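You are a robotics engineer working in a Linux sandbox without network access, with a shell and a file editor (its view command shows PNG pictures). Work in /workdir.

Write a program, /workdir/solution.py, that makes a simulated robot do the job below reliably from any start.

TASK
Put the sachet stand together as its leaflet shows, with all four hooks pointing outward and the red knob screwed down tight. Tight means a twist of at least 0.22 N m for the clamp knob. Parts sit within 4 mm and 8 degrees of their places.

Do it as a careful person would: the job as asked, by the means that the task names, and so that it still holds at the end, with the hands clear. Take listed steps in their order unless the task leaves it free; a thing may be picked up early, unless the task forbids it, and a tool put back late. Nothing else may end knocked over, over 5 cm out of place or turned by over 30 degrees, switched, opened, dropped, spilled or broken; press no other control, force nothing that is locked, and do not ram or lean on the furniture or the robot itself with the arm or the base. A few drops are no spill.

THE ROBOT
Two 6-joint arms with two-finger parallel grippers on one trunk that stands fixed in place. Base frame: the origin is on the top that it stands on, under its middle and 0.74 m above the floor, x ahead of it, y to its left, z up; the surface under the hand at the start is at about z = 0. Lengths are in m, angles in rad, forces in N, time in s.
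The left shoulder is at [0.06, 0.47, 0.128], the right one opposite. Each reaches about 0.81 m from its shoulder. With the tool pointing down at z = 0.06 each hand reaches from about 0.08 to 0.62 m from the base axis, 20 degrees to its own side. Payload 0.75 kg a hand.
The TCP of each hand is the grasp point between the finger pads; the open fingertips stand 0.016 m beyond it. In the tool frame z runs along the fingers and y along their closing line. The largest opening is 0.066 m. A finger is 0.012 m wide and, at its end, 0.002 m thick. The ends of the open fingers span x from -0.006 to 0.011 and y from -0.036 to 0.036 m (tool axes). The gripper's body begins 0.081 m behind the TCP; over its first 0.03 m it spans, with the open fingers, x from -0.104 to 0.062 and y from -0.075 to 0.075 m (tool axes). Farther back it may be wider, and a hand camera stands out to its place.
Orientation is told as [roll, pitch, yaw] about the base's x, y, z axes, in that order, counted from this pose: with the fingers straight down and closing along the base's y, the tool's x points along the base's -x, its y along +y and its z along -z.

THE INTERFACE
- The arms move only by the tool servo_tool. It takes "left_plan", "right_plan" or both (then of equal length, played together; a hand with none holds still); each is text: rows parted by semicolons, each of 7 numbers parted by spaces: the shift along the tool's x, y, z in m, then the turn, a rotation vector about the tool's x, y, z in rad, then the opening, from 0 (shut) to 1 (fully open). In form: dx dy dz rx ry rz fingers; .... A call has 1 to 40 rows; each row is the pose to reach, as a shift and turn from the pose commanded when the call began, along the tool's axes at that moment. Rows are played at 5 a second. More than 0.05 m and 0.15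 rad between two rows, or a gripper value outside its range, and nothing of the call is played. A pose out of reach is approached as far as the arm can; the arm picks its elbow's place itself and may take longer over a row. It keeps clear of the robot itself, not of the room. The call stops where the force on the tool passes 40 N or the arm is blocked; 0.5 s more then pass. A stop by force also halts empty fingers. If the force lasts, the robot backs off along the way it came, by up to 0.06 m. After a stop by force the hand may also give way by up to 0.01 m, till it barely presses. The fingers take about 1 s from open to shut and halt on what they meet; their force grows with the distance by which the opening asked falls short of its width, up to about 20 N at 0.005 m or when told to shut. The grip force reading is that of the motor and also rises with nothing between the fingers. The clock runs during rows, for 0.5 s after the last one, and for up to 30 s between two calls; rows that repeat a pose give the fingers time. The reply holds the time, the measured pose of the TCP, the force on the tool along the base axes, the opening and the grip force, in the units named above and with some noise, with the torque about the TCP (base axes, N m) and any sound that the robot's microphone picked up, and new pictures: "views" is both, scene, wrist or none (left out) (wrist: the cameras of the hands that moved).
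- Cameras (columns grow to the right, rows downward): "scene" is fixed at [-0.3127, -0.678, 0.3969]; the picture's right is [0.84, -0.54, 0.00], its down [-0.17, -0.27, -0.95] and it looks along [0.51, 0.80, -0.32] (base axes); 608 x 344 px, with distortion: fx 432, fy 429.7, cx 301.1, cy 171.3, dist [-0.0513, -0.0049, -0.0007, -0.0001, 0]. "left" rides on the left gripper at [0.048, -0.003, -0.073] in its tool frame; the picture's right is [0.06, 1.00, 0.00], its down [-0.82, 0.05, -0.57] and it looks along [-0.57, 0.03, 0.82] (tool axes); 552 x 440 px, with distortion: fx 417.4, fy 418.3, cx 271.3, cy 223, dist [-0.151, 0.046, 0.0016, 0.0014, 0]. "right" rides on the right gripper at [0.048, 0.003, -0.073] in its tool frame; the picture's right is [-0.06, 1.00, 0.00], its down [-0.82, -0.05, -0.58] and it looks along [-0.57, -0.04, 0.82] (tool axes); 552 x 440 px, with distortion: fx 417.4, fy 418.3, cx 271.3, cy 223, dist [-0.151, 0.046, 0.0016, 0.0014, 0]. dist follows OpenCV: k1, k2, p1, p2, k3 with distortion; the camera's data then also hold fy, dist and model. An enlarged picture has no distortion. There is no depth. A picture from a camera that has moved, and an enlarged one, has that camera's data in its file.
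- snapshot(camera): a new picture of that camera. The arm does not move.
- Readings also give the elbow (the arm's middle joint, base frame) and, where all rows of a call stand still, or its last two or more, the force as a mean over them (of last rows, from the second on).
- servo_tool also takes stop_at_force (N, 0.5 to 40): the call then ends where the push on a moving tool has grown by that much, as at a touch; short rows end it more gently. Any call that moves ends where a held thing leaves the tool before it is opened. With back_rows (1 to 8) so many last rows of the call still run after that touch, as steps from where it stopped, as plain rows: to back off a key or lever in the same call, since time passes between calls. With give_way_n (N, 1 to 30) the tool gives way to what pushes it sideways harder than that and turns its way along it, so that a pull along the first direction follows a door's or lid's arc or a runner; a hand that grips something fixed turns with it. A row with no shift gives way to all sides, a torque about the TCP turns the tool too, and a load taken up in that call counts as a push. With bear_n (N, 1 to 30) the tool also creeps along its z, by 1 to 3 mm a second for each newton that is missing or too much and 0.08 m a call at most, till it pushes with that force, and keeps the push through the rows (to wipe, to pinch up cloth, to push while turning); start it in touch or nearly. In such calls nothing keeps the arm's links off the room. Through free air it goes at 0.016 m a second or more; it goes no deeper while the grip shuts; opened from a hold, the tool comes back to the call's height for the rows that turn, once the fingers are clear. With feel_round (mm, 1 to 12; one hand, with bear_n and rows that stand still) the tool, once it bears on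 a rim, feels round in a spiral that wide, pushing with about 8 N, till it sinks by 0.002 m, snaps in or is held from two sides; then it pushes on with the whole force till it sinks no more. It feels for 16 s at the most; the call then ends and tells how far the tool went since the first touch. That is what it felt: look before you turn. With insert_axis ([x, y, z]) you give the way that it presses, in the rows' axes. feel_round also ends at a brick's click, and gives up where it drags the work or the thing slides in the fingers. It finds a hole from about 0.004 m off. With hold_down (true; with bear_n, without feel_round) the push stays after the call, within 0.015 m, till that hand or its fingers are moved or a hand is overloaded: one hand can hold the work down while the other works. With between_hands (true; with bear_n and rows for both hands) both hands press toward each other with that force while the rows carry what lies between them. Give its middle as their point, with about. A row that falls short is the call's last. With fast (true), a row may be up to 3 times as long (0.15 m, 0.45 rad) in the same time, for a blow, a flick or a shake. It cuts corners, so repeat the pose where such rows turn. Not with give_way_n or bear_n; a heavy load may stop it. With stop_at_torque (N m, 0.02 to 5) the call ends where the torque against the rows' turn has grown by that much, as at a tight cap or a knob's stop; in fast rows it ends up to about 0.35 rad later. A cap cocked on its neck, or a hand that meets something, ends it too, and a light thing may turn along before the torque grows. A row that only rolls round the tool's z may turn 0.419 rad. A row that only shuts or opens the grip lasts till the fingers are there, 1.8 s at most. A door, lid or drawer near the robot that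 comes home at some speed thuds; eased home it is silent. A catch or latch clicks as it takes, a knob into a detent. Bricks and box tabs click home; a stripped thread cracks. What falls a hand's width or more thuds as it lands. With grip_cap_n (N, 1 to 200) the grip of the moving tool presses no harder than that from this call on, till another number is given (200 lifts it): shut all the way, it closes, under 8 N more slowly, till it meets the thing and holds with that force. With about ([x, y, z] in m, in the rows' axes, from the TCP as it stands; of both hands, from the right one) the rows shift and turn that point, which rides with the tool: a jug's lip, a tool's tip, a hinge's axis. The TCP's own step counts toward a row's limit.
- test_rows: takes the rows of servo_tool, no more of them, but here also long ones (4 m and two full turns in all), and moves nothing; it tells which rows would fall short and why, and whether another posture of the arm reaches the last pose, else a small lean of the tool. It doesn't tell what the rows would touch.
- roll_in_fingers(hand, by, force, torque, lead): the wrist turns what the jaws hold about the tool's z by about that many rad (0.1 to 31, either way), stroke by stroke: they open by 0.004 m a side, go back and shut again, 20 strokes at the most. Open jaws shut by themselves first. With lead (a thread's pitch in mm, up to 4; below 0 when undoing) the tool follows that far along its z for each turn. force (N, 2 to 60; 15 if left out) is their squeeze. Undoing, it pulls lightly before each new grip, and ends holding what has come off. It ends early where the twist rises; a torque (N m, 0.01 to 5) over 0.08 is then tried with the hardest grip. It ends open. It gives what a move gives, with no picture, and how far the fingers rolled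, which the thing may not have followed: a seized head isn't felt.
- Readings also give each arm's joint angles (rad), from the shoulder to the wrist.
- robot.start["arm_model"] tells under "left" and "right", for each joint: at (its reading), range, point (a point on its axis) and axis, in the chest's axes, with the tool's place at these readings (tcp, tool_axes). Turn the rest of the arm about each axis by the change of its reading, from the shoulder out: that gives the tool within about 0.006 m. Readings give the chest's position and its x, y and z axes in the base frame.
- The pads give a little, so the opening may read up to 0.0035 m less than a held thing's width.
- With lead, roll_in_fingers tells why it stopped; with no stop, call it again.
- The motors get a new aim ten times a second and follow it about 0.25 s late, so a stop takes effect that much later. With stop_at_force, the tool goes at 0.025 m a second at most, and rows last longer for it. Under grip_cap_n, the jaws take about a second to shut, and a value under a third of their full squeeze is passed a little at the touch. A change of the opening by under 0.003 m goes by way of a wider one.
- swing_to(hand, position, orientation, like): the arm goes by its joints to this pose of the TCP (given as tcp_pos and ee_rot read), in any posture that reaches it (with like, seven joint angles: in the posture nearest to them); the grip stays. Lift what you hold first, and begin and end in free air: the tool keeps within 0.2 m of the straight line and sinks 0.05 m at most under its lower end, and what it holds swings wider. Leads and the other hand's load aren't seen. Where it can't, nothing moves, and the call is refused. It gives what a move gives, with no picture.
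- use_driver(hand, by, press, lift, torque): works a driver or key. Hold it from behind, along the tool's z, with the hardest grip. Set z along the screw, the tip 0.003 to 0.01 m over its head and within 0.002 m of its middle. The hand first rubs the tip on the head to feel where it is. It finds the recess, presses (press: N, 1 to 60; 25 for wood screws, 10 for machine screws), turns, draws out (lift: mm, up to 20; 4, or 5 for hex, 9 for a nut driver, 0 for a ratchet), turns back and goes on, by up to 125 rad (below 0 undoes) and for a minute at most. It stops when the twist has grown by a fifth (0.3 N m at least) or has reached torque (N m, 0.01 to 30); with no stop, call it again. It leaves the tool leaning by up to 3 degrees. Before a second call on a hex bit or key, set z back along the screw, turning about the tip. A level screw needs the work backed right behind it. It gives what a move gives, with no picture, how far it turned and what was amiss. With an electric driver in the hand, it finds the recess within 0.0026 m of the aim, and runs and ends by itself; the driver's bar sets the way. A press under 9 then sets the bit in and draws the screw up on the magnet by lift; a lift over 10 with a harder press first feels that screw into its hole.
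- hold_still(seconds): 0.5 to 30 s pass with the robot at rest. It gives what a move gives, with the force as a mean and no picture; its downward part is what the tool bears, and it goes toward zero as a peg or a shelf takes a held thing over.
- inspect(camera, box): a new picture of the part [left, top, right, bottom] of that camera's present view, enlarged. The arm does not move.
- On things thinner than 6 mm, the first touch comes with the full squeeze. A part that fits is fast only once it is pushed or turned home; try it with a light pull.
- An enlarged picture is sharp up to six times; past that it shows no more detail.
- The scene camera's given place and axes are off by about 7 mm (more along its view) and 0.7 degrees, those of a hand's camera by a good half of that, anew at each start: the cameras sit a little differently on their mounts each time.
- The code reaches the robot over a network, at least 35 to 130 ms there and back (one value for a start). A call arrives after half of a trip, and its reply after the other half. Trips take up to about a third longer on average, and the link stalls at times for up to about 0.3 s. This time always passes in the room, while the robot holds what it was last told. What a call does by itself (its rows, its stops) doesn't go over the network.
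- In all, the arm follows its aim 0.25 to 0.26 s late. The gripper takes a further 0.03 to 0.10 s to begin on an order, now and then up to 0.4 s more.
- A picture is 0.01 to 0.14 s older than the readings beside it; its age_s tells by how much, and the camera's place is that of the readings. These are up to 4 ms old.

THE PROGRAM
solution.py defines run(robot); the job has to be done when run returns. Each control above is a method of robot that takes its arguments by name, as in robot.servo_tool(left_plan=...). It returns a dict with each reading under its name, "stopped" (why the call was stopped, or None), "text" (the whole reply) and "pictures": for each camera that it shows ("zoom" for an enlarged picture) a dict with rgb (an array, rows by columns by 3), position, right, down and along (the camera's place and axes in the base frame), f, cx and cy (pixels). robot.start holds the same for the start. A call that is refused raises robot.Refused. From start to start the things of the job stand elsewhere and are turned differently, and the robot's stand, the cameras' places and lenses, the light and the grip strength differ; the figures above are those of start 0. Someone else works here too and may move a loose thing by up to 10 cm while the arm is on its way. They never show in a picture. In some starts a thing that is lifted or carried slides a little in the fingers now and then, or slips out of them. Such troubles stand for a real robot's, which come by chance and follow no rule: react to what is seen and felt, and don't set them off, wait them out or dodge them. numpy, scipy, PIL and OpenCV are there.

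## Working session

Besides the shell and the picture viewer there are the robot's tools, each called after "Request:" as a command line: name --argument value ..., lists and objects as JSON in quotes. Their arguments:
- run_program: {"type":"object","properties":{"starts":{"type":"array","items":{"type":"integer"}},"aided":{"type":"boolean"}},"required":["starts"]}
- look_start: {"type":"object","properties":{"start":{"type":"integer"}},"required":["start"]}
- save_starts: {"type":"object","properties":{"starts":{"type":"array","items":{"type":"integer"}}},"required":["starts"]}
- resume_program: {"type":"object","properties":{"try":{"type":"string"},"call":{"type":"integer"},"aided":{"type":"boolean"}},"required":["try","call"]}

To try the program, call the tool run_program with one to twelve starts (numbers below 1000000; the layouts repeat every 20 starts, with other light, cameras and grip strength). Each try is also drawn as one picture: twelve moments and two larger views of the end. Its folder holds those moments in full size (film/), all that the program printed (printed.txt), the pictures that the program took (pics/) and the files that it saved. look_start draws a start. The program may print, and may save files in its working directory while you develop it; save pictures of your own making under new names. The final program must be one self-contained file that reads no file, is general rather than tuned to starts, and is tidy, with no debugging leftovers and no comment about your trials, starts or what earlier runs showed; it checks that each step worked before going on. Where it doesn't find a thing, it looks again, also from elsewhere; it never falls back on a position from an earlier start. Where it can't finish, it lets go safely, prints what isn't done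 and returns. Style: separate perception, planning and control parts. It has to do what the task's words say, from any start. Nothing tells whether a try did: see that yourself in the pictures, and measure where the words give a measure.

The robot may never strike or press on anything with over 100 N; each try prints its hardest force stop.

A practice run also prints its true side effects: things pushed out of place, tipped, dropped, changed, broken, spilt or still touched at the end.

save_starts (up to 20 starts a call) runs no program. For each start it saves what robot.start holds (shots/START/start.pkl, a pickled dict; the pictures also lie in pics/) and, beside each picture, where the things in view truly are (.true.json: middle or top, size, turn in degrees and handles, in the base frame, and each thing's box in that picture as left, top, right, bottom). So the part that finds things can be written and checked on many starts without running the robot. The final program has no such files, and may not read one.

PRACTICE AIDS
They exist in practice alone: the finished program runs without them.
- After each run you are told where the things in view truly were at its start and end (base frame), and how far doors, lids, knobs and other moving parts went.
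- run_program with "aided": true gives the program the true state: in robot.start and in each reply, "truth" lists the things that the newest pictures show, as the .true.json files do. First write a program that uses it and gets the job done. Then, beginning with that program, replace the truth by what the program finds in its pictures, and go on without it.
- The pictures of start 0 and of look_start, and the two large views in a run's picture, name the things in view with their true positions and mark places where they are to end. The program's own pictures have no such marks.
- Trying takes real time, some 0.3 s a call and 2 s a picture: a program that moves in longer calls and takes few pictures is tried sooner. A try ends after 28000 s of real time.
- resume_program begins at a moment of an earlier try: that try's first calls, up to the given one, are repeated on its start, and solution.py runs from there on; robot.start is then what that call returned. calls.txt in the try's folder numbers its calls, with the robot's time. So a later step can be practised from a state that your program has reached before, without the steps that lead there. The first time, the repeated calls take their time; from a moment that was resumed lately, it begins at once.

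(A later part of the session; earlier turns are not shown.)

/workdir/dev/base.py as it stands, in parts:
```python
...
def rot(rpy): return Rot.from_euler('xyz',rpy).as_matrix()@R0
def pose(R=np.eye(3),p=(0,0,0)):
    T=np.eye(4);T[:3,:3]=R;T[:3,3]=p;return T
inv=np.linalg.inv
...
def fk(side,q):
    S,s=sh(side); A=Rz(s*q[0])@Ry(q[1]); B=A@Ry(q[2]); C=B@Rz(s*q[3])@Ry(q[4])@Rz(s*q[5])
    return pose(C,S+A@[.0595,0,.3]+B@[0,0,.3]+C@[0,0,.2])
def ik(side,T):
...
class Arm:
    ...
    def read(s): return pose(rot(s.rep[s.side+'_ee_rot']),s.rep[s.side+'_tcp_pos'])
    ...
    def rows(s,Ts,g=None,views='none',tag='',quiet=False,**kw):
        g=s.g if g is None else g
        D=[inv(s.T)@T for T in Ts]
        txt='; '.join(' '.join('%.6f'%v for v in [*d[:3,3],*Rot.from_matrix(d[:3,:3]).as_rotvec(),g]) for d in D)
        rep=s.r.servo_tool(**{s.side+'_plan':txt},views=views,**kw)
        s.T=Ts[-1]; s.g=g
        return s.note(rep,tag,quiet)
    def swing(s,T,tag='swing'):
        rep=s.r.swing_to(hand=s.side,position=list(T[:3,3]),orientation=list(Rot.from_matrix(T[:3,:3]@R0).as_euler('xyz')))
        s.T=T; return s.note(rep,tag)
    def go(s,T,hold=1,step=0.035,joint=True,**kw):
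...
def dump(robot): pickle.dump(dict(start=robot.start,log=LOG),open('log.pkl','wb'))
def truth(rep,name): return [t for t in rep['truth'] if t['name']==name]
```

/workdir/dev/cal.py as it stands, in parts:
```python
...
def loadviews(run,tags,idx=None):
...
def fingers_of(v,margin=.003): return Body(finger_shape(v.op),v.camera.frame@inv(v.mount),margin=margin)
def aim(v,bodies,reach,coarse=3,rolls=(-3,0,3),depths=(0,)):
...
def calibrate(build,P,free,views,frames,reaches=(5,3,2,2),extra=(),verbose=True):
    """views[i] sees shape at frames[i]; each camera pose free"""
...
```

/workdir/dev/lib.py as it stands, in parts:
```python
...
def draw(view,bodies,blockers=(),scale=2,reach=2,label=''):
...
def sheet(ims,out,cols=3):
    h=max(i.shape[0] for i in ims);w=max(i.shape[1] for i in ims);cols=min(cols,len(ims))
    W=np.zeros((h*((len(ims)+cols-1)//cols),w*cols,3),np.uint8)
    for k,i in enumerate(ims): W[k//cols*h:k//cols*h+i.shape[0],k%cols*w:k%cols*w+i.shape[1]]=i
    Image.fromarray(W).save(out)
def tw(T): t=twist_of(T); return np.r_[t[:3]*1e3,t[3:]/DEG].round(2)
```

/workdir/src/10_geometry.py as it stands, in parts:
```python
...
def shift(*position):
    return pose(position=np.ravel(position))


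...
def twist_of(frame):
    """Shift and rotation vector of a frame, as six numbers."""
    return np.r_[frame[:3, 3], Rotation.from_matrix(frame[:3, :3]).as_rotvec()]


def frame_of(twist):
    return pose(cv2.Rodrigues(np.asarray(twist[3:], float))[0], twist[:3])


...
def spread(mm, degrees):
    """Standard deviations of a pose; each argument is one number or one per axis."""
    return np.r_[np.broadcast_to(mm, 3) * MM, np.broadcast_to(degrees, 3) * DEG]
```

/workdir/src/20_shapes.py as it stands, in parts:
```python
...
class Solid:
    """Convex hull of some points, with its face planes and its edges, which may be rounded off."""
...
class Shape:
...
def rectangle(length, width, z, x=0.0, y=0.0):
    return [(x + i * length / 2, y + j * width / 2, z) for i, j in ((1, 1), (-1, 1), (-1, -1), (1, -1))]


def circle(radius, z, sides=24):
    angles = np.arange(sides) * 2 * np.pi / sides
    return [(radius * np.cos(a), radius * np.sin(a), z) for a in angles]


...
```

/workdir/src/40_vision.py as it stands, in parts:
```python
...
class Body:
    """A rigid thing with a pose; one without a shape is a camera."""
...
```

```bash
cd /workdir; ls -la --time-style=full-iso runs/00[78]*/
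```

```text
runs/007_start0/:
total 1132
drwxr-xr-x 4 agent agent    4096 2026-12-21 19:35:09.463913188 +0000 .
drwxr-xr-x 9 agent agent    4096 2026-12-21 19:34:34.095911969 +0000 ..
-rw-r--r-- 1 agent agent     256 1970-01-01 00:00:00.000000000 +0000 calls.txt
drwxr-xr-x 2 agent agent    4096 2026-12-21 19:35:09.439913187 +0000 film
-rw-r--r-- 1 agent agent 1125314 1970-01-01 00:00:00.000000000 +0000 film.png
drwxr-xr-x 2 agent agent    4096 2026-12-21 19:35:03.526855452 +0000 pics
-rw-r--r-- 1 agent agent    2293 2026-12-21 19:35:04.035913001 +0000 printed.txt
-rw-r--r-- 1 agent agent    6506 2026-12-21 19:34:33.736222773 +0000 solution.py

runs/007_start3/:
total 26252
drwxr-xr-x 4 agent agent     4096 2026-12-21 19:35:46.143914452 +0000 .
drwxr-xr-x 9 agent agent     4096 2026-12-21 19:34:34.095911969 +0000 ..
-rw-r--r-- 1 agent agent      738 1970-01-01 00:00:00.000000000 +0000 calls.txt
drwxr-xr-x 2 agent agent     4096 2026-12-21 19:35:46.119914451 +0000 film
-rw-r--r-- 1 agent agent  1290187 1970-01-01 00:00:00.000000000 +0000 film.png
-rw-r--r-- 1 agent agent 25556835 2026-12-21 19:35:38.075914174 +0000 log.pkl
drwxr-xr-x 2 agent agent     4096 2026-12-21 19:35:38.005633232 +0000 pics
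-rw-r--r-- 1 agent agent     3853 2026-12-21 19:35:38.031914173 +0000 printed.txt
-rw-r--r-- 1 agent agent     6506 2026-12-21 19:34:34.104552500 +0000 solution.py
```

```bash
cd /workdir && python3 - <<'E'
exec(open('dev/base.py').read())
d=pickle.load(open('runs/007_start3/log.pkl','rb'))
M0=None
for e in d['log']:
    r=e['rep']; s=e['side']
    if s!='left' or not r.get('pictures'): continue
    q=np.delete(r[s+'_joint angles'],2); T=pose(rot(r[s+'_ee_rot']),r[s+'_tcp_pos']); F=fk(s,q); p=r['pictures'][s]
    C=pose(np.array([p['right'],p['down'],p['along']]).T,p['position'])
    M=inv(F)@C; M2=inv(T)@C
    if M0 is None: M0=M
    rv=lambda A:np.round(Rot.from_matrix(A[:3,:3]).as_rotvec()*1e3,1)
    print('%-9s'%e['tag'],'lag',np.round((q-ik(s,e['T']))*1e3).astype(int),'fk-read',np.round((F-T)[:3,3]*1e3,1),rv(inv(F)@T),'cam|fk',rv(M@inv(M0)),np.round(M[:3,3]*1e3,1),'cam|read',rv(M2@inv(M0)))
E
```

```text
look0     lag [-1 10  7  0 -1 -1] fk-read [-0.6  0.1  0.1] [-0.6 -1.4 -2. ] cam|fk [ 0.  0. -0.] [ 47.7  -2.4 -72.3] cam|read [0.6 1.4 2. ]
look3     lag [ 4 33 -3 -3  2  4] fk-read [-0.1  0.2 -0.5] [-0.2 -2.4  0.8] cam|fk [ 0.5 -0.6  2.9] [ 48.   -2.7 -72.9] cam|read [0.7 1.8 2.1]
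look4     lag [ -2  -6  28   8 -12  -2] fk-read [ 0.4 -0.1 -0.2] [ 0.2 -0.7  0.7] cam|fk [0.3 0.9 2.4] [ 48.4  -2.7 -72.7] cam|read [0.1 1.6 1.7]
look5     lag [  8   8  12 -11   0   7] fk-read [-0.3 -0.  -0.4] [-1.  -1.5 -0.6] cam|fk [-0.6 -0.9  0.9] [ 48.1  -2.8 -73.2] cam|read [0.4 0.6 1.6]
ru1_2_0   lag [ -5  50 -10  -2   7  -2] fk-read [ 0.3  0.1 -0.5] [-1.2  0.2  0.4] cam|fk [ 0.2 -0.   2.6] [ 47.7  -3.2 -72.8] cam|read [ 1.3 -0.2  2.2]
ru1_2_1   lag [-2 49 -4 -3  7  0] fk-read [-0.   0.2 -1. ] [-3.1 -1.1 -1.5] cam|fk [-0.6 -1.6  1.7] [ 47.8  -3.  -73. ] cam|read [ 2.5 -0.5  3.1]
ru1_2_2   lag [  0  49 -10  -5  10   0] fk-read [0.1 0.1 0.3] [ 1.6 -0.8 -2. ] cam|fk [ 2.1 -0.6  1.1] [ 47.7  -2.9 -72.1] cam|read [0.6 0.3 3.1]
ru1_2_3   lag [-4 45 -1 -3  4 -2] fk-read [ 0.1  0.2 -0.2] [ 1.  -1.7 -0.7] cam|fk [ 1.6 -1.3  1.5] [ 48.   -3.  -72.7] cam|read [0.5 0.4 2.2]
ru1_2_4   lag [-3 46 -7 -3  9 -8] fk-read [-0.1  0.2 -0.3] [ 0.7 -1.1 -0.5] cam|fk [ 1.8 -1.3  1.4] [ 48.1  -3.  -72.5] cam|read [ 1.1 -0.2  1.8]
ru1_2_5   lag [-4 49 -5 -3  7 -1] fk-read [ 0.5  0.3 -0.9] [-1.6 -2.7  0.2] cam|fk [-0.5 -2.9  2.6] [ 47.7  -3.4 -73.3] cam|read [ 1.1 -0.2  2.4]
ru1_2_6   lag [-2 42  2 -3 -1 -2] fk-read [-0.2 -0.4  0.3] [ 1.7  0.3 -2.3] cam|fk [ 2.8  0.8 -0.2] [ 48.4  -2.7 -71.9] cam|read [1.1 0.5 2.1]
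ru-1_2_0  lag [-1  1 19  2 -7 -2] fk-read [ 0.7  0.2 -0. ] [ 2.  -0.9  0.3] cam|fk [ 2.6 -0.7  2.5] [ 47.6  -3.4 -72.5] cam|read [0.6 0.2 2.2]
ru-1_2_1  lag [2 7 9 2 3 2] fk-read [-0.3  0.1 -0.5] [-1.3 -1.7 -1.2] cam|fk [ 0.1 -1.7  1.6] [ 47.9  -3.  -72.9] cam|read [1.4 0.  2.9]
ru-1_2_2  lag [ 5 10  7  1  2  3] fk-read [ 0.  -0.1 -0.3] [-0.7 -1.5 -2.5] cam|fk [ 1.5 -1.   0.9] [ 48.   -3.  -72.5] cam|read [2.2 0.5 3.4]
ru1_4_0   lag [-4 45  1  0 -1 -3] fk-read [ 0.8  0.1 -0.1] [ 1.5 -0.7  0.1] cam|fk [ 2.3 -0.8  2.2] [ 47.8  -3.3 -72.6] cam|read [ 0.8 -0.1  2.1]
ru1_4_1   lag [-1 44  4 -2  1 -3] fk-read [ 0.2  0.3 -0.4] [-0.2  0.3 -0.7] cam|fk [ 1.5 -0.8  1.5] [ 48.1  -2.8 -72.8] cam|read [ 1.7 -1.1  2.2]
ru1_4_2   lag [-1 47 -5 -1  8 -1] fk-read [-0.3  0.2 -0.6] [-1.7 -1.6 -2.3] cam|fk [-0.7 -0.7  1.3] [ 48.1  -2.8 -72.9] cam|read [1.  0.9 3.5]
ru1_4_3   lag [-2 48 -4 -3  6 -6] fk-read [ 0.3  0.5 -0.7] [-1.1 -2.1 -1.5] cam|fk [ 0.2 -2.2  1.4] [ 47.7  -3.1 -72.8] cam|read [ 1.3 -0.1  2.9]
ru1_4_4   lag [-3 41 11  0 -5 -3] fk-read [-0.3 -0.5 -0.6] [-0.5  0.5 -1.3] cam|fk [0.7 0.7 1. ] [ 48.6  -3.  -73.1] cam|read [1.3 0.2 2.3]
ru1_4_5   lag [  2  55 -16  -5   8   0] fk-read [-0.  -0.2  0.3] [-0.2  1.8 -1.1] cam|fk [1.7 1.5 0.8] [ 48.   -2.8 -72.3] cam|read [ 1.9 -0.3  1.9]
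down0     lag [ 5 45 -5 -2  2  4] fk-read [0.3 0.  0.2] [ 0.5 -0.5 -2.5] cam|fk [2.3 0.  0.9] [ 48.1  -3.  -72.2] cam|read [1.9 0.5 3.4]
down1     lag [ 5 48 -7 -2  7  4] fk-read [-0.1  0.1 -0.1] [ 1.  -1.  -2.5] cam|fk [ 2.3 -0.6  0.8] [ 48.1  -3.  -72.4] cam|read [1.3 0.4 3.4]
down2     lag [ 5 45 -1 -2  7  4] fk-read [-0.4  0.2 -0.2] [-0.2 -3.1 -2.5] cam|fk [ 0.8 -1.7  1. ] [ 48.   -2.8 -72.5] cam|read [1.  1.5 3.5]
down3     lag [ 5 45 -7 -2  8  4] fk-read [-0.3  0.1 -0. ] [ 0.3 -0.6 -0.5] cam|fk [ 1.4 -0.9  1.1] [ 48.1  -2.6 -72.3] cam|read [ 1.1 -0.3  1.6]
down4     lag [ 3 47 -4 -2  7  2] fk-read [-0.1  0.2 -0.6] [-0.5 -2.4 -0.4] cam|fk [ 0.7 -2.2  1.5] [ 48.1  -2.9 -72.8] cam|read [1.2 0.1 1.9]
down5     lag [ 3 41  8 -2  1  2] fk-read [-0.1  0.1 -1. ] [-0.5 -2.3 -0.4] cam|fk [ 1.1 -2.1  1.7] [ 48.   -2.8 -72.9] cam|read [1.7 0.3 2.1]
```

```bash
cd /workdir && cat dev/cal_rest.py dev/cal_hook.py && python3 - <<'E'
exec(open('dev/cal.py').read())
V=loadviews('runs/007_start3',['look0','look5','ru1_2_0','rlook3'])
sheet([v.rgb for v in V],'tmp/a.png',2)
E
```

```text
exec(open('/workdir/dev/cal.py').read())
import inspect,copy
def defaults(f): return {k:v.default for k,v in inspect.signature(f).parameters.items()}
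def post(w=16,sh=135,ro=.4,sw=11,st=10,tp=4.5,tw_=7,L=165,sr=3,hw=24,hh=25):
    return Shape([Solid(box(w,w,0,sh),PLAIN,ro),Solid(box(sw,sw,sh,sh+st)+rectangle(tw_,tw_,sh+st+tp),PLAIN),Solid(circle(sr,sh+st+tp,16)+circle(sr,L-1,16)+circle(sr-1,L,16)),Solid(box(hw,hw,0,hh),PLAIN,.5)])
def knob(R=16.7,hb=33,H=47,sr=9):
    return Shape([Solid(circle(R,hb,32)+circle(R,H,32),RED),Solid(circle(sr,0)+circle(sr,hb))])
def foot(R=85,h=10,ro=1.5,sw=28,H=48,mouth=19):
    return Shape([Solid(circle(R,0,96)+circle(R,h,96),RED,ro),Solid(box(sw,sw,h+.1,H),PLAIN,.5)],[Rim(rectangle(mouth,mouth,H))])
def run(name,build,V,F,free,reach=50):
    P=defaults(build); b=Body(build(**P),F)
    for i,v in enumerate(V):
        if v.zoom: v.camera.frame=V[i-1].camera.frame
        else: sc=aim(v,[b],reach,depths=(-.01,-.005,0,.005))
        s=fit([(v,b)],[Tie(v.camera,spread(5,2))],[fingers_of(v)],(10,8,5,3))
    for k in range(3): P=calibrate(build,P,free,V,[F]*len(V),(10,8,6,4,3,2) if k==0 else (5,4,3,2),verbose=k==2)
    for v in V: print(v.tag,tw(inv(v.cam0)@v.camera.frame))
    return [draw(v,[Body(build(**P),F)],[fingers_of(v)],1) for v in V]
if __name__=='__main__':
    ims=run('post',post,loadviews('runs/005_start10',['posttop','post','postfoot']),shift(.394,.095,.009),['w','sh','sw','st','tp','tw_','sr','hw','hh'])
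    ims=[ims[i] for i in (1,3,5,6,8)]
    ims+=run('knob',knob,loadviews('runs/005_start10',['knob']),shift(.428,.201,.009),['R','hb','sr'])[1::2]
    ims+=run('foot',foot,loadviews('runs/004_start10',['foot'])+loadviews('runs/005_start10',['A']),shift(.269,-.068,.009),['h','sw','H','mouth'],80)[:5]
    sheet(ims,'tmp/a.png',4)
exec(open('/workdir/dev/cal.py').read())
def hook(bl=20,bw=14,bh=22,bev=.9,tl=12,tw_=5,th=15,tap=3,tx=1.8,ty=.9,tr=.3,rz=9,rr=1.2,bx=80,bz=9,ex=93,ez=22,br=3.6):
    return Shape([Solid(box(bl,bw,0,bh),YELLOW,bev),
      Solid(box(tl,tw_,-th+tap,0)+rectangle(tl-2*tx,tw_-2*ty,-th),YELLOW,tr),
      Solid(rod((8,0,rz),(bx,0,bz),rr),WIRE),Solid(rod((bx,0,bz),(ex,0,ez),rr),WIRE),Solid(ball((ex,0,ez),br),YELLOW)])
import inspect
P={k:v.default for k,v in inspect.signature(hook).parameters.items()}
def truthframe(c,yaw,roll): return shift(c)@turn(Z,yaw*DEG)@turn(X,roll*DEG)@shift(-.0415,0,-.0035)
V0=loadviews('runs/004_start10',['hookholder','hook'])
V=[];Fs=[]
import copy
for F,idx in((truthframe([.334,-.218,.029],-90,0),[0,2,4]),(truthframe([.271,-.259,.016],-111,90),[4,6,8,10])):
  for i in idx:
    v=copy.copy(V0[i]); v.camera=Body(None,v.cam0); best=None
    for G in([F] if F[2,2]>.5 else [F,truthframe([.271,-.259,.016],-111,-90)]):
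        v.camera.frame=v.cam0; b=Body(hook(**P),G); sc=aim(v,[b],50,depths=(-.01,0,.01))
        if best is None or sc>best[0]: best=(sc,v.camera.frame,b)
    sc,v.camera.frame,b=best
    s=fit([(v,b)],[Tie(v.camera,spread(6,3))],[fingers_of(v)],(12,10,8,5))
    print(v.tag,round(sc,2),s,tw(inv(v.cam0)@v.camera.frame))
    V.append(v);Fs.append(b.frame)
    z=copy.copy(V0[i+1]); z.camera=Body(None,v.camera.frame); V.append(z);Fs.append(b.frame)
for k in range(3): P=calibrate(hook,P,[k for k in P if k not in('bh','rr','tr')],V,Fs,(10,8,6,4,3,2) if k==0 else (5,4,3,2))
sheet([draw(v,[Body(hook(**P),F)],[fingers_of(v)],1) for v,F in list(zip(V,Fs))[:18] ][::2],'tmp/b.png',3)
sheet([draw(v,[Body(hook(**P),F)],[fingers_of(v)],1) for v,F in list(zip(V,Fs))[:18] ][1::2],'tmp/a.png',3)
```

View /workdir/tmp/a.png

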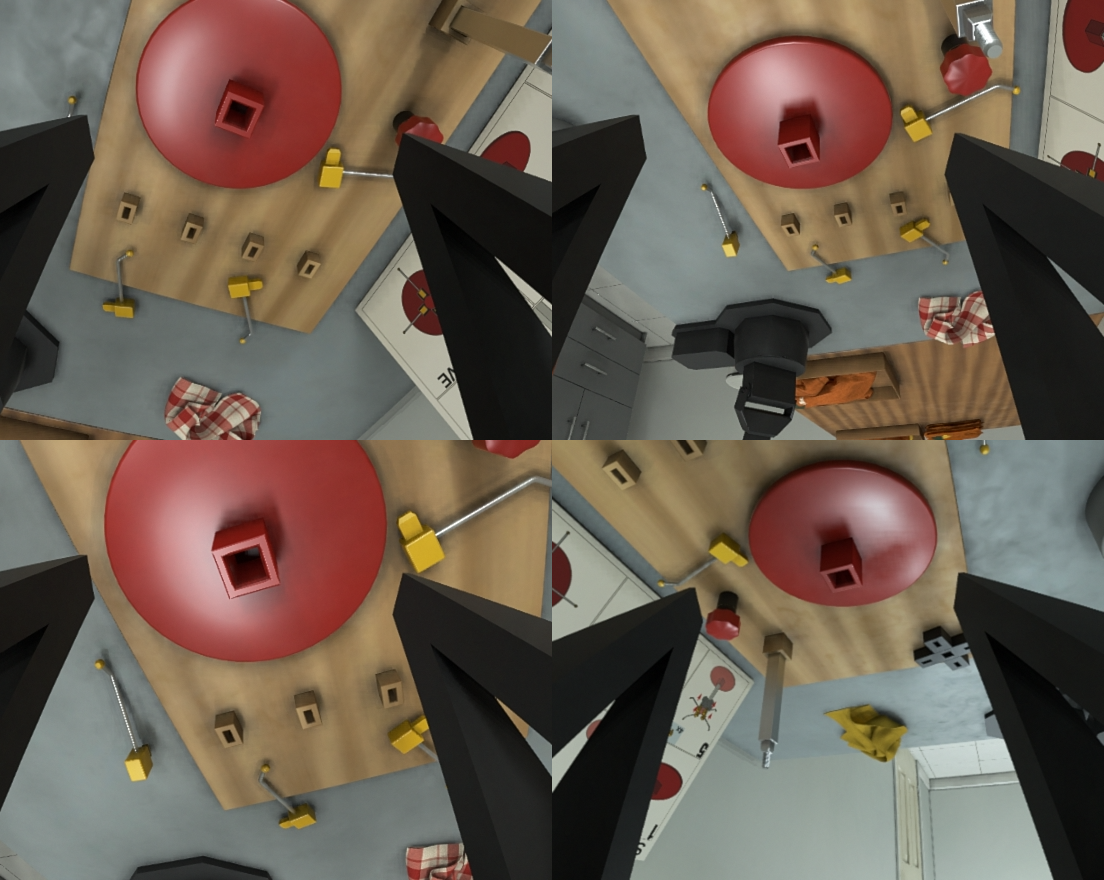

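```bash
cd /workdir && cat > dev/cal_foot.py <<'E'
exec(open('/workdir/dev/cal.py').read())
import inspect
def scene(R=85,h=10,ro=1.5,sw=28,H=48,mouth=20.2,base=14,bore=16.5,ch=1.8,hl=21,hw=14,hh=16,hy=-141,hx=-105,dx=65,sl=13,sv=6,px=85,py=130,pw=27,ph=25,bl=300,bw=500):
    S=[Solid(np.add(circle(R,0,96)+circle(R,h,96),(-45,0,0)),RED,ro),Solid(box(sw,sw,base,H,-45),PLAIN,.5),Solid(box(bl,bw,-9,0),WOOD,.5),Solid(box(pw,pw,0.1,ph,px,py),PLAIN,.5)]
    Rm=[Rim(rectangle(mouth,mouth,H,-45))]
    for k in range(4):
        S.append(Solid(box(hw,hl,0.1,hh,hx+dx*k,hy),PLAIN,.4)); Rm.append(Rim(rectangle(sv,sl,hh,hx+dx*k,hy)))
    return Shape(S,Rm)
P={k:v.default for k,v in inspect.signature(scene).parameters.items()}
V=loadviews('runs/007_start3',None); F=shift(.309,-.035,.009)
b=Body(scene(**P),F)
for v in V:
    sc=aim(v,[b],50,depths=(-.006,0))
    s=fit([(v,b)],[Tie(v.camera,spread(5,2))],[fingers_of(v)],(10,8,5,3))
for k in range(2): P=calibrate(scene,P,[k for k in P if k not in('R','bore','ch')],V,[F]*len(V),(6,4,3,2) if k==0 else (4,3,2),verbose=k==1)
out=[]
for v in V:
    T=v.camera.frame@inv(v.mount); q=np.delete(v.rep[v.side+'_joint angles'],2)
    print('%-10s'%v.tag,tw(inv(v.cam0)@v.camera.frame),'tool',tw(inv(v.read)@T),q)
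    out.append((v.side,q,v.cam0,v.camera.frame,v.read,v.tag))
pickle.dump(out,open('tmp/err3.pkl','wb'))
sheet([draw(v,[Body(scene(**P),F)],[fingers_of(v)],1) for v in [V[0],V[3],V[5],V[-3]]],'tmp/a.png',2)
E
time python3 dev/cal_foot.py
```

```text
{'h': '13.68+-0.14', 'ro': '4.93+-0.21', 'sw': '28.41+-0.04', 'H': '47.65+-0.13', 'mouth': '20.18+-0.06', 'base': '15.03+-0.18', 'hl': '22.88+-0.09', 'hw': '15.88+-0.06', 'hh': '16.34+-0.08', 'hy': '-139.65+-0.10', 'hx': '-104.89+-0.06', 'dx': '64.90+-0.04', 'sl': '12.99+-0.17', 'sv': '6.08+-0.10', 'px': '85.08+-0.18', 'py': '130.12+-0.15', 'pw': '27.06+-0.18', 'ph': '24.92+-0.30', 'bl': '299.00+-0.12', 'bw': '499.23+-0.32'} rms 0.18
look0      [ 0.63  4.99 13.48 -0.88  2.95  1.53] tool [-12.58   5.91   7.3   -3.34  -0.68  -0.44] [ 1.18   0.529  0.579  0.     2.049 -0.042]
look3      [ 4.1   4.27 13.81 -0.84  1.46  3.42] tool [-12.11   7.14   8.1   -3.2   -0.65   1.96] [ 1.154 -0.281  1.871  0.03   1.148 -0.075]
look4      [ 0.15  2.96 12.51 -2.99  0.28  1.3 ] tool [-13.26   1.37   5.94  -1.16  -2.92   0.9 ] [ 1.62   0.065  1.36  -0.302  1.562  1.07 ]
look5      [ 5.06  3.97 14.52  2.22  1.82  2.11] tool [-8.25  8.48 11.35 -2.56  2.38  0.68] [ 0.74   0.138  1.267  0.312  1.618 -1.143]
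ru1_2_0    [ 4.47  6.8  13.78  1.22  2.54  2.35] tool [-11.43   9.13   8.25  -3.35   1.42   0.46] [ 1.127  0.571  0.834  0.016  1.735 -0.773]
ru1_2_1    [ 4.69  6.93 13.4   1.26  2.57  2.27] tool [-11.27   9.35   7.9   -3.33   1.46   0.38] [ 1.124  0.559  0.831 -0.003  1.763 -0.798]
ru1_2_2    [ 4.69  6.74 13.7   1.28  2.52  2.27] tool [-11.25   9.31   8.27  -3.29   1.48   0.41] [ 1.122  0.567  0.822  0.017  1.751 -0.805]
ru1_2_3    [ 4.81  6.84 13.74  1.21  2.51  2.34] tool [-11.43   9.44   8.19  -3.32   1.41   0.47] [ 1.127  0.553  0.852 -0.002  1.73  -0.78 ]
ru1_2_4    [ 5.15  6.9  13.54  1.33  2.5   2.32] tool [-11.2    9.73   8.09  -3.29   1.53   0.46] [ 1.121  0.545  0.86   0.003  1.737 -0.82 ]
ru1_2_5    [ 4.63  6.79 13.74  1.2   2.53  2.3 ] tool [-11.41   9.28   8.21  -3.32   1.4    0.43] [ 1.122  0.552  0.852  0.005  1.742 -0.778]
ru1_2_6    [ 4.76  7.02 13.38  1.27  2.53  2.28] tool [-11.3    9.38   7.86  -3.29   1.47   0.41] [ 1.133  0.562  0.827 -0.009  1.756 -0.805]
ru-1_2_0   [ 4.73  6.74 13.5   1.26  2.51  2.35] tool [-11.16   9.34   8.09  -3.32   1.46   0.48] [ 1.117  0.539  0.869 -0.002  1.73  -0.801]
ru-1_2_1   [ 4.92  6.95 13.39  1.23  2.56  2.24] tool [-11.29   9.6    7.84  -3.31   1.42   0.36] [ 1.136  0.574  0.803 -0.019  1.768 -0.796]
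ru-1_2_2   [ 5.01  6.9  13.36  1.25  2.49  2.34] tool [-11.23   9.56   7.89  -3.3    1.44   0.49] [ 1.129  0.534  0.876  0.003  1.724 -0.791]
ru1_4_0    [ 4.7   6.82 13.62  1.23  2.47  2.43] tool [-11.34   9.28   8.13  -3.35   1.43   0.57] [ 1.129  0.536  0.89   0.014  1.705 -0.775]
ru1_4_1    [ 4.66  7.03 13.42  1.23  2.51  2.33] tool [-11.38   9.27   7.86  -3.31   1.43   0.46] [ 1.138  0.565  0.838 -0.019  1.745 -0.784]
ru1_4_2    [ 4.74  6.96 13.64  1.23  2.55  2.31] tool [-11.46   9.41   8.06  -3.34   1.42   0.42] [ 1.131  0.564  0.836 -0.01   1.751 -0.789]
ru1_4_3    [ 4.7   7.02 13.59  1.31  2.51  2.31] tool [-11.38   9.29   8.05  -3.3    1.51   0.45] [ 1.122  0.562  0.843  0.009  1.749 -0.81 ]
ru1_4_4    [ 4.97  6.89 13.62  1.26  2.49  2.38] tool [-11.33   9.56   8.11  -3.32   1.46   0.52] [ 1.129  0.529  0.897 -0.005  1.717 -0.796]
ru1_4_5    [ 4.43  6.8  13.73  1.21  2.59  2.25] tool [-11.4    9.16   8.21  -3.33   1.41   0.36] [ 1.126  0.588  0.796 -0.005  1.777 -0.782]
down0      [ 4.75  6.9  13.71  1.22  2.53  2.31] tool [-11.45   9.38   8.17  -3.32   1.42   0.44] [ 1.124  0.56   0.848  0.003  1.747 -0.782]
down1      [ 4.67  6.89 13.55  1.25  2.56  2.35] tool [-11.33   9.34   8.03  -3.37   1.45   0.45] [ 1.124  0.56   0.86   0.003  1.74  -0.782]
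down2      [ 4.54  7.02 13.42  1.26  2.57  2.39] tool [-11.35   9.22   7.86  -3.39   1.46   0.49] [ 1.124  0.555  0.88   0.003  1.728 -0.782]
down3      [ 4.32  7.01 13.51  1.27  2.53  2.42] tool [-11.39   8.98   7.95  -3.38   1.47   0.52] [ 1.124  0.553  0.888  0.003  1.717 -0.782]
down4      [ 4.31  7.09 13.54  1.31  2.53  2.47] tool [-11.43   8.96   7.95  -3.41   1.51   0.57] [ 1.122  0.553  0.904  0.003  1.705 -0.784]
down5      [ 4.19  6.96 13.29  1.3   2.56  2.52] tool [-11.21   8.86   7.83  -3.46   1.5    0.59] [ 1.122  0.545  0.929  0.003  1.688 -0.784]
rlook0     [ 3.14  4.04 -2.79 -1.14 -2.09 -2.5 ] tool [-3.16 -0.34 -5.71  3.21 -0.94 -0.84] [ 1.114  0.187  1.122 -0.002  1.85  -0.101]
rlook1     [ 6.17 -2.17 -4.84 -3.33 -0.26 -0.96] tool [ 0.01  5.77 -5.65  0.97 -3.28 -0.63] [1.255 0.302 0.949 0.002 1.906 0.904]
rlook2     [ 0.01  6.94 -3.5   2.   -1.94 -1.82] tool [-0.89 -3.16 -5.35  2.51  2.15 -0.38] [ 0.991  0.363  0.852 -0.002  1.943 -1.101]
rlook3     [-0.76  4.11 -3.37 -0.73 -0.62 -3.92] tool [-2.29 -2.   -5.8   2.8  -0.56 -2.85] [ 1.    -0.494  2.03   0.099  1.208 -0.243]
rlook4     [ 5.37  1.58 -5.19 -3.49  1.18 -1.36] tool [-3.12  7.01 -8.23  0.03 -3.5  -1.79] [ 1.635 -0.157  1.609 -0.309  1.543  1.093]
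rlook5     [-0.79  4.15 -3.68  2.79 -0.84 -2.34] tool [ 2.42 -2.14 -3.22  1.86  2.9  -1.43] [ 0.585 -0.023  1.466  0.332  1.628 -1.3  ]
real	0m21.091s
user	0m23.268s
sys	0m1.216s
```

View /workdir/tmp/a.png

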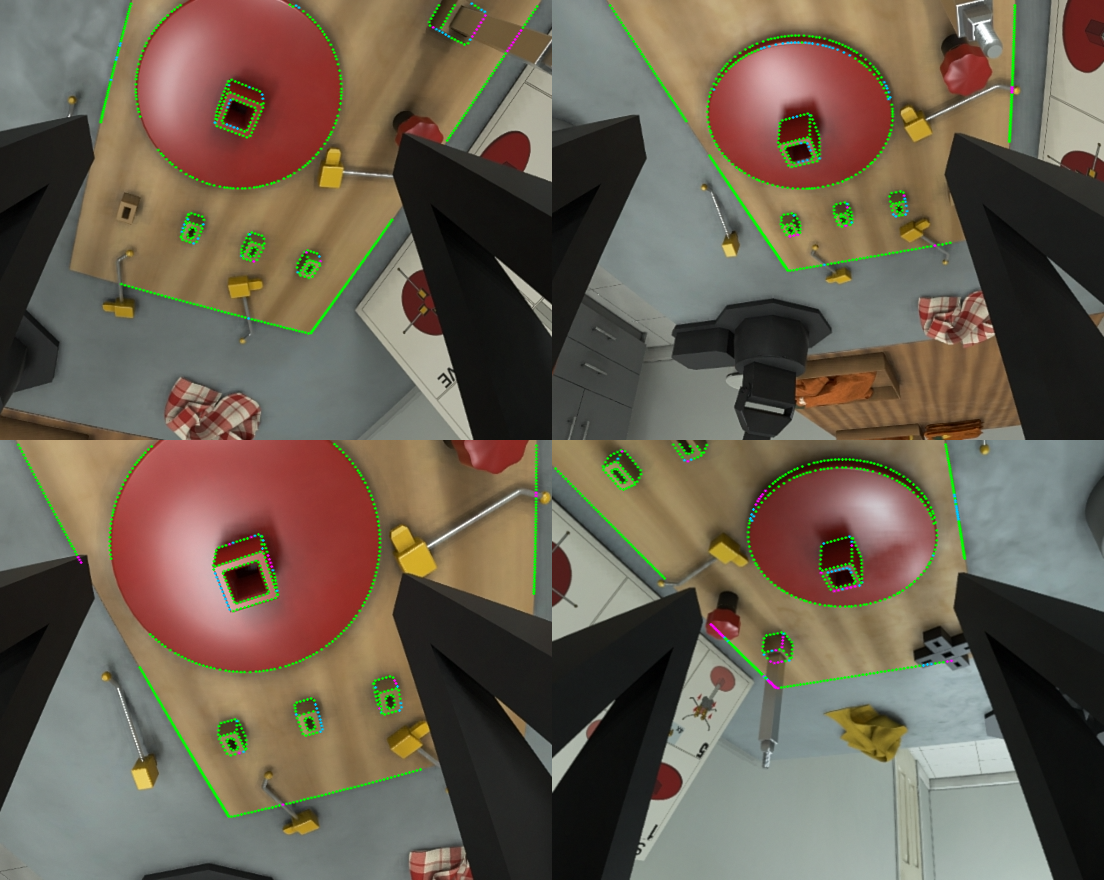

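```bash
cd /workdir && cat > dev/errfit.py <<'E'
exec(open('/workdir/dev/cal.py').read())
B={}; exec(open('/workdir/dev/base.py').read(),B)
D=pickle.load(open(sys.argv[1],'rb'))
for side in('left','right'):
    d=[x for x in D if x[0]==side and (x[5].startswith(('look','rlook')) or x[5] in('ru1_2_0','down5'))]
    if not d: continue
    for name,idx in(('joints+mount',range(12)),('+flex',range(15)),('+base',list(range(12))+list(range(15,21)))):
        idx=list(idx)
        sig=np.r_[[.04]*6,[.004]*3,[.008]*3,.1,.1,.1,[.005]*3,[.01]*3]
        def res(z,prior=True):
            x=np.zeros(21);x[idx]=z; r=[]
            for _,q,c0,c,rd,_ in d:
                F=B['fk'](side,q); M=inv(F)@c0
                fl=np.array([0,x[12]*np.sin(q[1]+.2)+x[13]*np.sin(q[1]+q[2]),x[13]*np.sin(q[1]+q[2]),0,x[14]*np.sin(q[1]+q[2]+q[4]),0])
                T=frame_of(x[15:])@B['fk'](side,q+x[:6]+fl)@M@frame_of(x[6:12])
                r.append(twist_of(inv(T)@c)/spread(.7,.12))
            return np.r_[np.ravel(r),z/sig[idx]] if prior else np.array(r)*np.r_[[.7]*3,[.12]*3]
        z=least_squares(res,np.zeros(len(idx)),x_scale=.01).x
        print(side,name,'joints deg',(z[:6]/DEG).round(2),'mount',(z[6:9]*1e3).round(1),(z[9:12]/DEG).round(2),z[12:].round(4),'rms',res(z,False).std(0).round(2))
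E
python3 dev/errfit.py tmp/err3.pkl
```

```text
left joints+mount joints deg [ 1.1   0.18  0.04 -2.88 -1.05  0.18] mount [ 3.6  3.6 10.9] [0.01 0.71 0.45] [] rms [0.72 0.36 0.56 0.03 0.08 0.05]
left +flex joints deg [ 1.1  -0.07 -0.2  -2.87 -1.06  0.18] mount [ 3.6  3.8 10.7] [0.01 0.72 0.46] [-0.0015  0.0052 -0.0056] rms [0.74 0.32 0.46 0.04 0.08 0.05]
left +base joints deg [ 0.86 -0.17  0.21 -2.86 -1.01 -0.17] mount [ 4.9  2.6 10.9] [-0.03  0.63  0.39] [-0.002  -0.0026 -0.0014  0.003  -0.0001  0.0022] rms [0.17 0.15 0.3  0.02 0.04 0.03]
right joints+mount joints deg [ 1.47  0.19 -0.27 -3.28 -1.19 -0.2 ] mount [ 1.5  1.4 -5.7] [ 0.01 -0.05 -0.06] [] rms [0.76 0.46 0.27 0.04 0.09 0.11]
right +flex joints deg [ 1.47  0.68  0.25 -3.28 -1.19 -0.2 ] mount [ 1.5  1.4 -5.7] [ 0.01 -0.05 -0.06] [ 0.0002 -0.009  -0.0004] rms [0.75 0.43 0.28 0.04 0.08 0.11]
right +base joints deg [ 1.16  0.14 -0.12 -3.2  -1.43 -0.65] mount [-0.1  0.2 -4.5] [-0.05  0.06  0.02] [-0.0025  0.0006  0.0014 -0.0037 -0.0005 -0.0032] rms [0.38 0.25 0.24 0.03 0.07 0.05]
```

```bash
cd /workdir
cat dev/base.py > solution.py; cat >> solution.py <<'E'
LAG=np.array([[3,36,16,3,3,3],[-3,6,-2,-3,-6,-3]])*1e-3
def jac(side,q):
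    T=fk(side,q); J=np.zeros((6,6))
    for i in range(6):
        U=fk(side,q+np.eye(6)[i]*1e-5); J[:3,i]=(U-T)[:3,3]/1e-5; J[3:,i]=Rot.from_matrix(U[:3,:3]@T[:3,:3].T).as_rotvec()/1e-5
    return J
def settle(a,T,lag,tries=5,hold=1):
    out=[]
    for k in range(tries):
        P=a.read(); q=ik(a.side,P); e=np.r_[(T-P)[:3,3],Rot.from_matrix(T[:3,:3]@P[:3,:3].T).as_rotvec()]
        out.append('(%4.1f %4.1f %4.1f|%2.0f)'%(*e[:3]*1e3,np.linalg.norm(e[3:])*1e3))
        if np.linalg.norm(e[:2])<.0003 and abs(e[2])<.0008 and np.linalg.norm(e[3:])<.01: break
        w=np.array([1,1,.5,.05,.05,.05]); J=jac(a.side,q)*w[:,None]
        lam=np.array([.03,.06,.04,.03,.02,.01])
        dq=np.linalg.solve(J.T@J+np.diag(lam**2),J.T@(e*w))
        mv=np.abs(dq)*np.linalg.norm(J,axis=0)>.00012
        s=(dq>0).astype(int); aim=np.where(mv,q+dq-lag[s,range(6)],ik(a.side,a.T))
        a0=ik(a.side,a.T)
        a.rows([fk(a.side,(a0+aim)/2)]+[fk(a.side,aim)]*hold,quiet=True)
        qn=ik(a.side,a.read())
        lag[s[mv],np.flatnonzero(mv)]=(qn-aim)[mv]
    print(' '.join(out),np.round(lag*1e3).astype(int).tolist())
def run(robot):
    rng=np.random.default_rng(0)
    P=np.array(truth(robot.start,'stand foot')[0]['centre'])
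    L,R=Arm(robot,'left'),Arm(robot,'right')
    R.swing(pose(rot([0,0,.6]),[.25,-.36,.3])); L.swing(pose(rot([0,0,-.3]),[.3,.15,.3]))
    for T0 in (pose(rot([0,0,np.radians(-90)]),P+[0,0,.17]),pose(rot([0,-.3,np.radians(-90)]),P+[0,.03,.16]),pose(rot([0,0,0]),[.2,.25,.1])):
        if L.go(T0,tag='base') is None: continue
        lag=LAG.copy()
        for k in range(6):
            T=T0@pose(Rot.from_rotvec(rng.uniform(-1,1,3)*.015).as_matrix(),rng.uniform(-1,1,3)*(.003 if k<3 else .001))
            settle(L,T,lag,6,1+k%2)
        p0=L.read()
        for k in range(3):
            L.rows([L.T]*5,quiet=True); print('creep',np.round((L.read()-p0)[:3,3]*1e3,1))
        aim=ik('left',L.T); q0=ik('left',L.read()); aim[1]=q0[1]-lag[1,1]
        for k in range(5):
            aim[1]+=.006; L.rows([fk('left',aim)],quiet=True); print('down',np.round((L.read()-p0)[:3,3]*1e3,1),np.round((ik('left',L.read())-q0)*1e3,1))
E
```

```text
(no output)
```

Request:
run_program --starts '[0,3]'

```text
start 0: the program crashed; ended at 0 s after 0 calls; force stops 0; side effects: none; picture: runs/008_start0/film.png
truly, at the start (base frame, m): stand foot middle [0.164, 0.015, 0.033], turned -90.0 degrees; square post middle [0.294, 0.145, 0.092], turned -90.0 degrees; cross hub middle [0.119, 0.192, 0.017], turned 177.0 degrees; display hook middle [0.104, -0.168, 0.029], turned -90.0 degrees; display hook middle [-0.005, -0.199, 0.007], turned -139.0 degrees; display hook middle [0.259, -0.141, 0.016], turned -107.0 degrees; display hook middle [0.289, -0.029, 0.016], turned 40.0 degrees; clamp knob middle [0.296, -0.074, 0.033], turned -74.0 degrees; stand leaflet middle [0.483, -0.012, 0.133], turned -89.0 degrees; stand kit board middle [0.209, 0.015, 0.017],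 turned -90.0 degrees; red dishcloth middle [0.298, -0.464, 0.019]; yellow duster middle [0.264, 0.485, 0.014]
truly, at the end (base frame, m): stand foot middle [0.164, 0.015, 0.033], turned -90.0 degrees; square post middle [0.294, 0.145, 0.092], turned -90.0 degrees; cross hub middle [0.119, 0.192, 0.017], turned 177.0 degrees; display hook middle [0.104, -0.168, 0.029], turned -90.0 degrees; display hook middle [-0.005, -0.199, 0.007], turned -139.0 degrees; display hook middle [0.259, -0.141, 0.016], turned -107.0 degrees; display hook middle [0.289, -0.029, 0.016], turned 40.0 degrees; clamp knob middle [0.296, -0.074, 0.033], turned -74.0 degrees; stand leaflet middle [0.483, -0.012, 0.133], turned -89.0 degrees; stand kit board middle [0.209, 0.015, 0.017], turned -90.0 degrees; red dishcloth middle [0.298, -0.464, 0.019]; yellow duster middle [0.264, 0.485, 0.014]
Traceback (most recent call last):
  File "solution.py", line 103, in run
    P=np.array(truth(robot.start,'stand foot')[0]['centre'])
               ~~~~~^^^^^^^^^^^^^^^^^^^^^^^^^^
  File "solution.py", line 78, in truth
    def truth(rep,name): return [t for t in rep['truth'] if t['name']==name]
                                            ~~~^^^^^^^^^
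KeyError: 'truth'

start 3: the program crashed; ended at 0 s after 0 calls; force stops 0; side effects: none; picture: runs/008_start3/film.png
truly, at the start (base frame, m): stand foot middle [0.264, -0.035, 0.033], turned -90.0 degrees; square post middle [0.394, 0.095, 0.092], turned -90.0 degrees; cross hub middle [0.197, 0.169, 0.017], turned -162.0 degrees; display hook middle [0.213, -0.283, 0.011], turned 104.0 degrees; display hook middle [0.127, -0.142, 0.007], turned 84.0 degrees; display hook middle [0.369, -0.265, 0.016], turned -60.0 degrees; display hook middle [0.406, -0.05, 0.016], turned 17.0 degrees; clamp knob middle [0.409, 0.001, 0.033], turned 175.0 degrees; stand kit board middle [0.309, -0.035, 0.017], turned -90.0 degrees; stand leaflet middle [0.585, -0.017, 0.133], turned -89.0 degrees; yellow duster middle [0.364, 0.435, 0.014]; red dishcloth middle [0.398, -0.514, 0.019]
truly, at the end (base frame, m): stand foot middle [0.264, -0.035, 0.033], turned -90.0 degrees; square post middle [0.394, 0.095, 0.092], turned -90.0 degrees; cross hub middle [0.197, 0.169, 0.017], turned -162.0 degrees; display hook middle [0.213, -0.283, 0.011], turned 104.0 degrees; display hook middle [0.127, -0.142, 0.007], turned 84.0 degrees; display hook middle [0.369, -0.265, 0.016], turned -60.0 degrees; display hook middle [0.406, -0.05, 0.016], turned 17.0 degrees; clamp knob middle [0.409, 0.001, 0.033], turned 175.0 degrees; stand kit board middle [0.309, -0.035, 0.017], turned -90.0 degrees; stand leaflet middle [0.585, -0.017, 0.133], turned -89.0 degrees; yellow duster middle [0.364, 0.435, 0.014]; red dishcloth middle [0.398, -0.514, 0.019]
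Traceback (most recent call last):
  File "solution.py", line 103, in run
    P=np.array(truth(robot.start,'stand foot')[0]['centre'])
               ~~~~~^^^^^^^^^^^^^^^^^^^^^^^^^^
  File "solution.py", line 78, in truth
    def truth(rep,name): return [t for t in rep['truth'] if t['name']==name]
                                            ~~~^^^^^^^^^
KeyError: 'truth'
```

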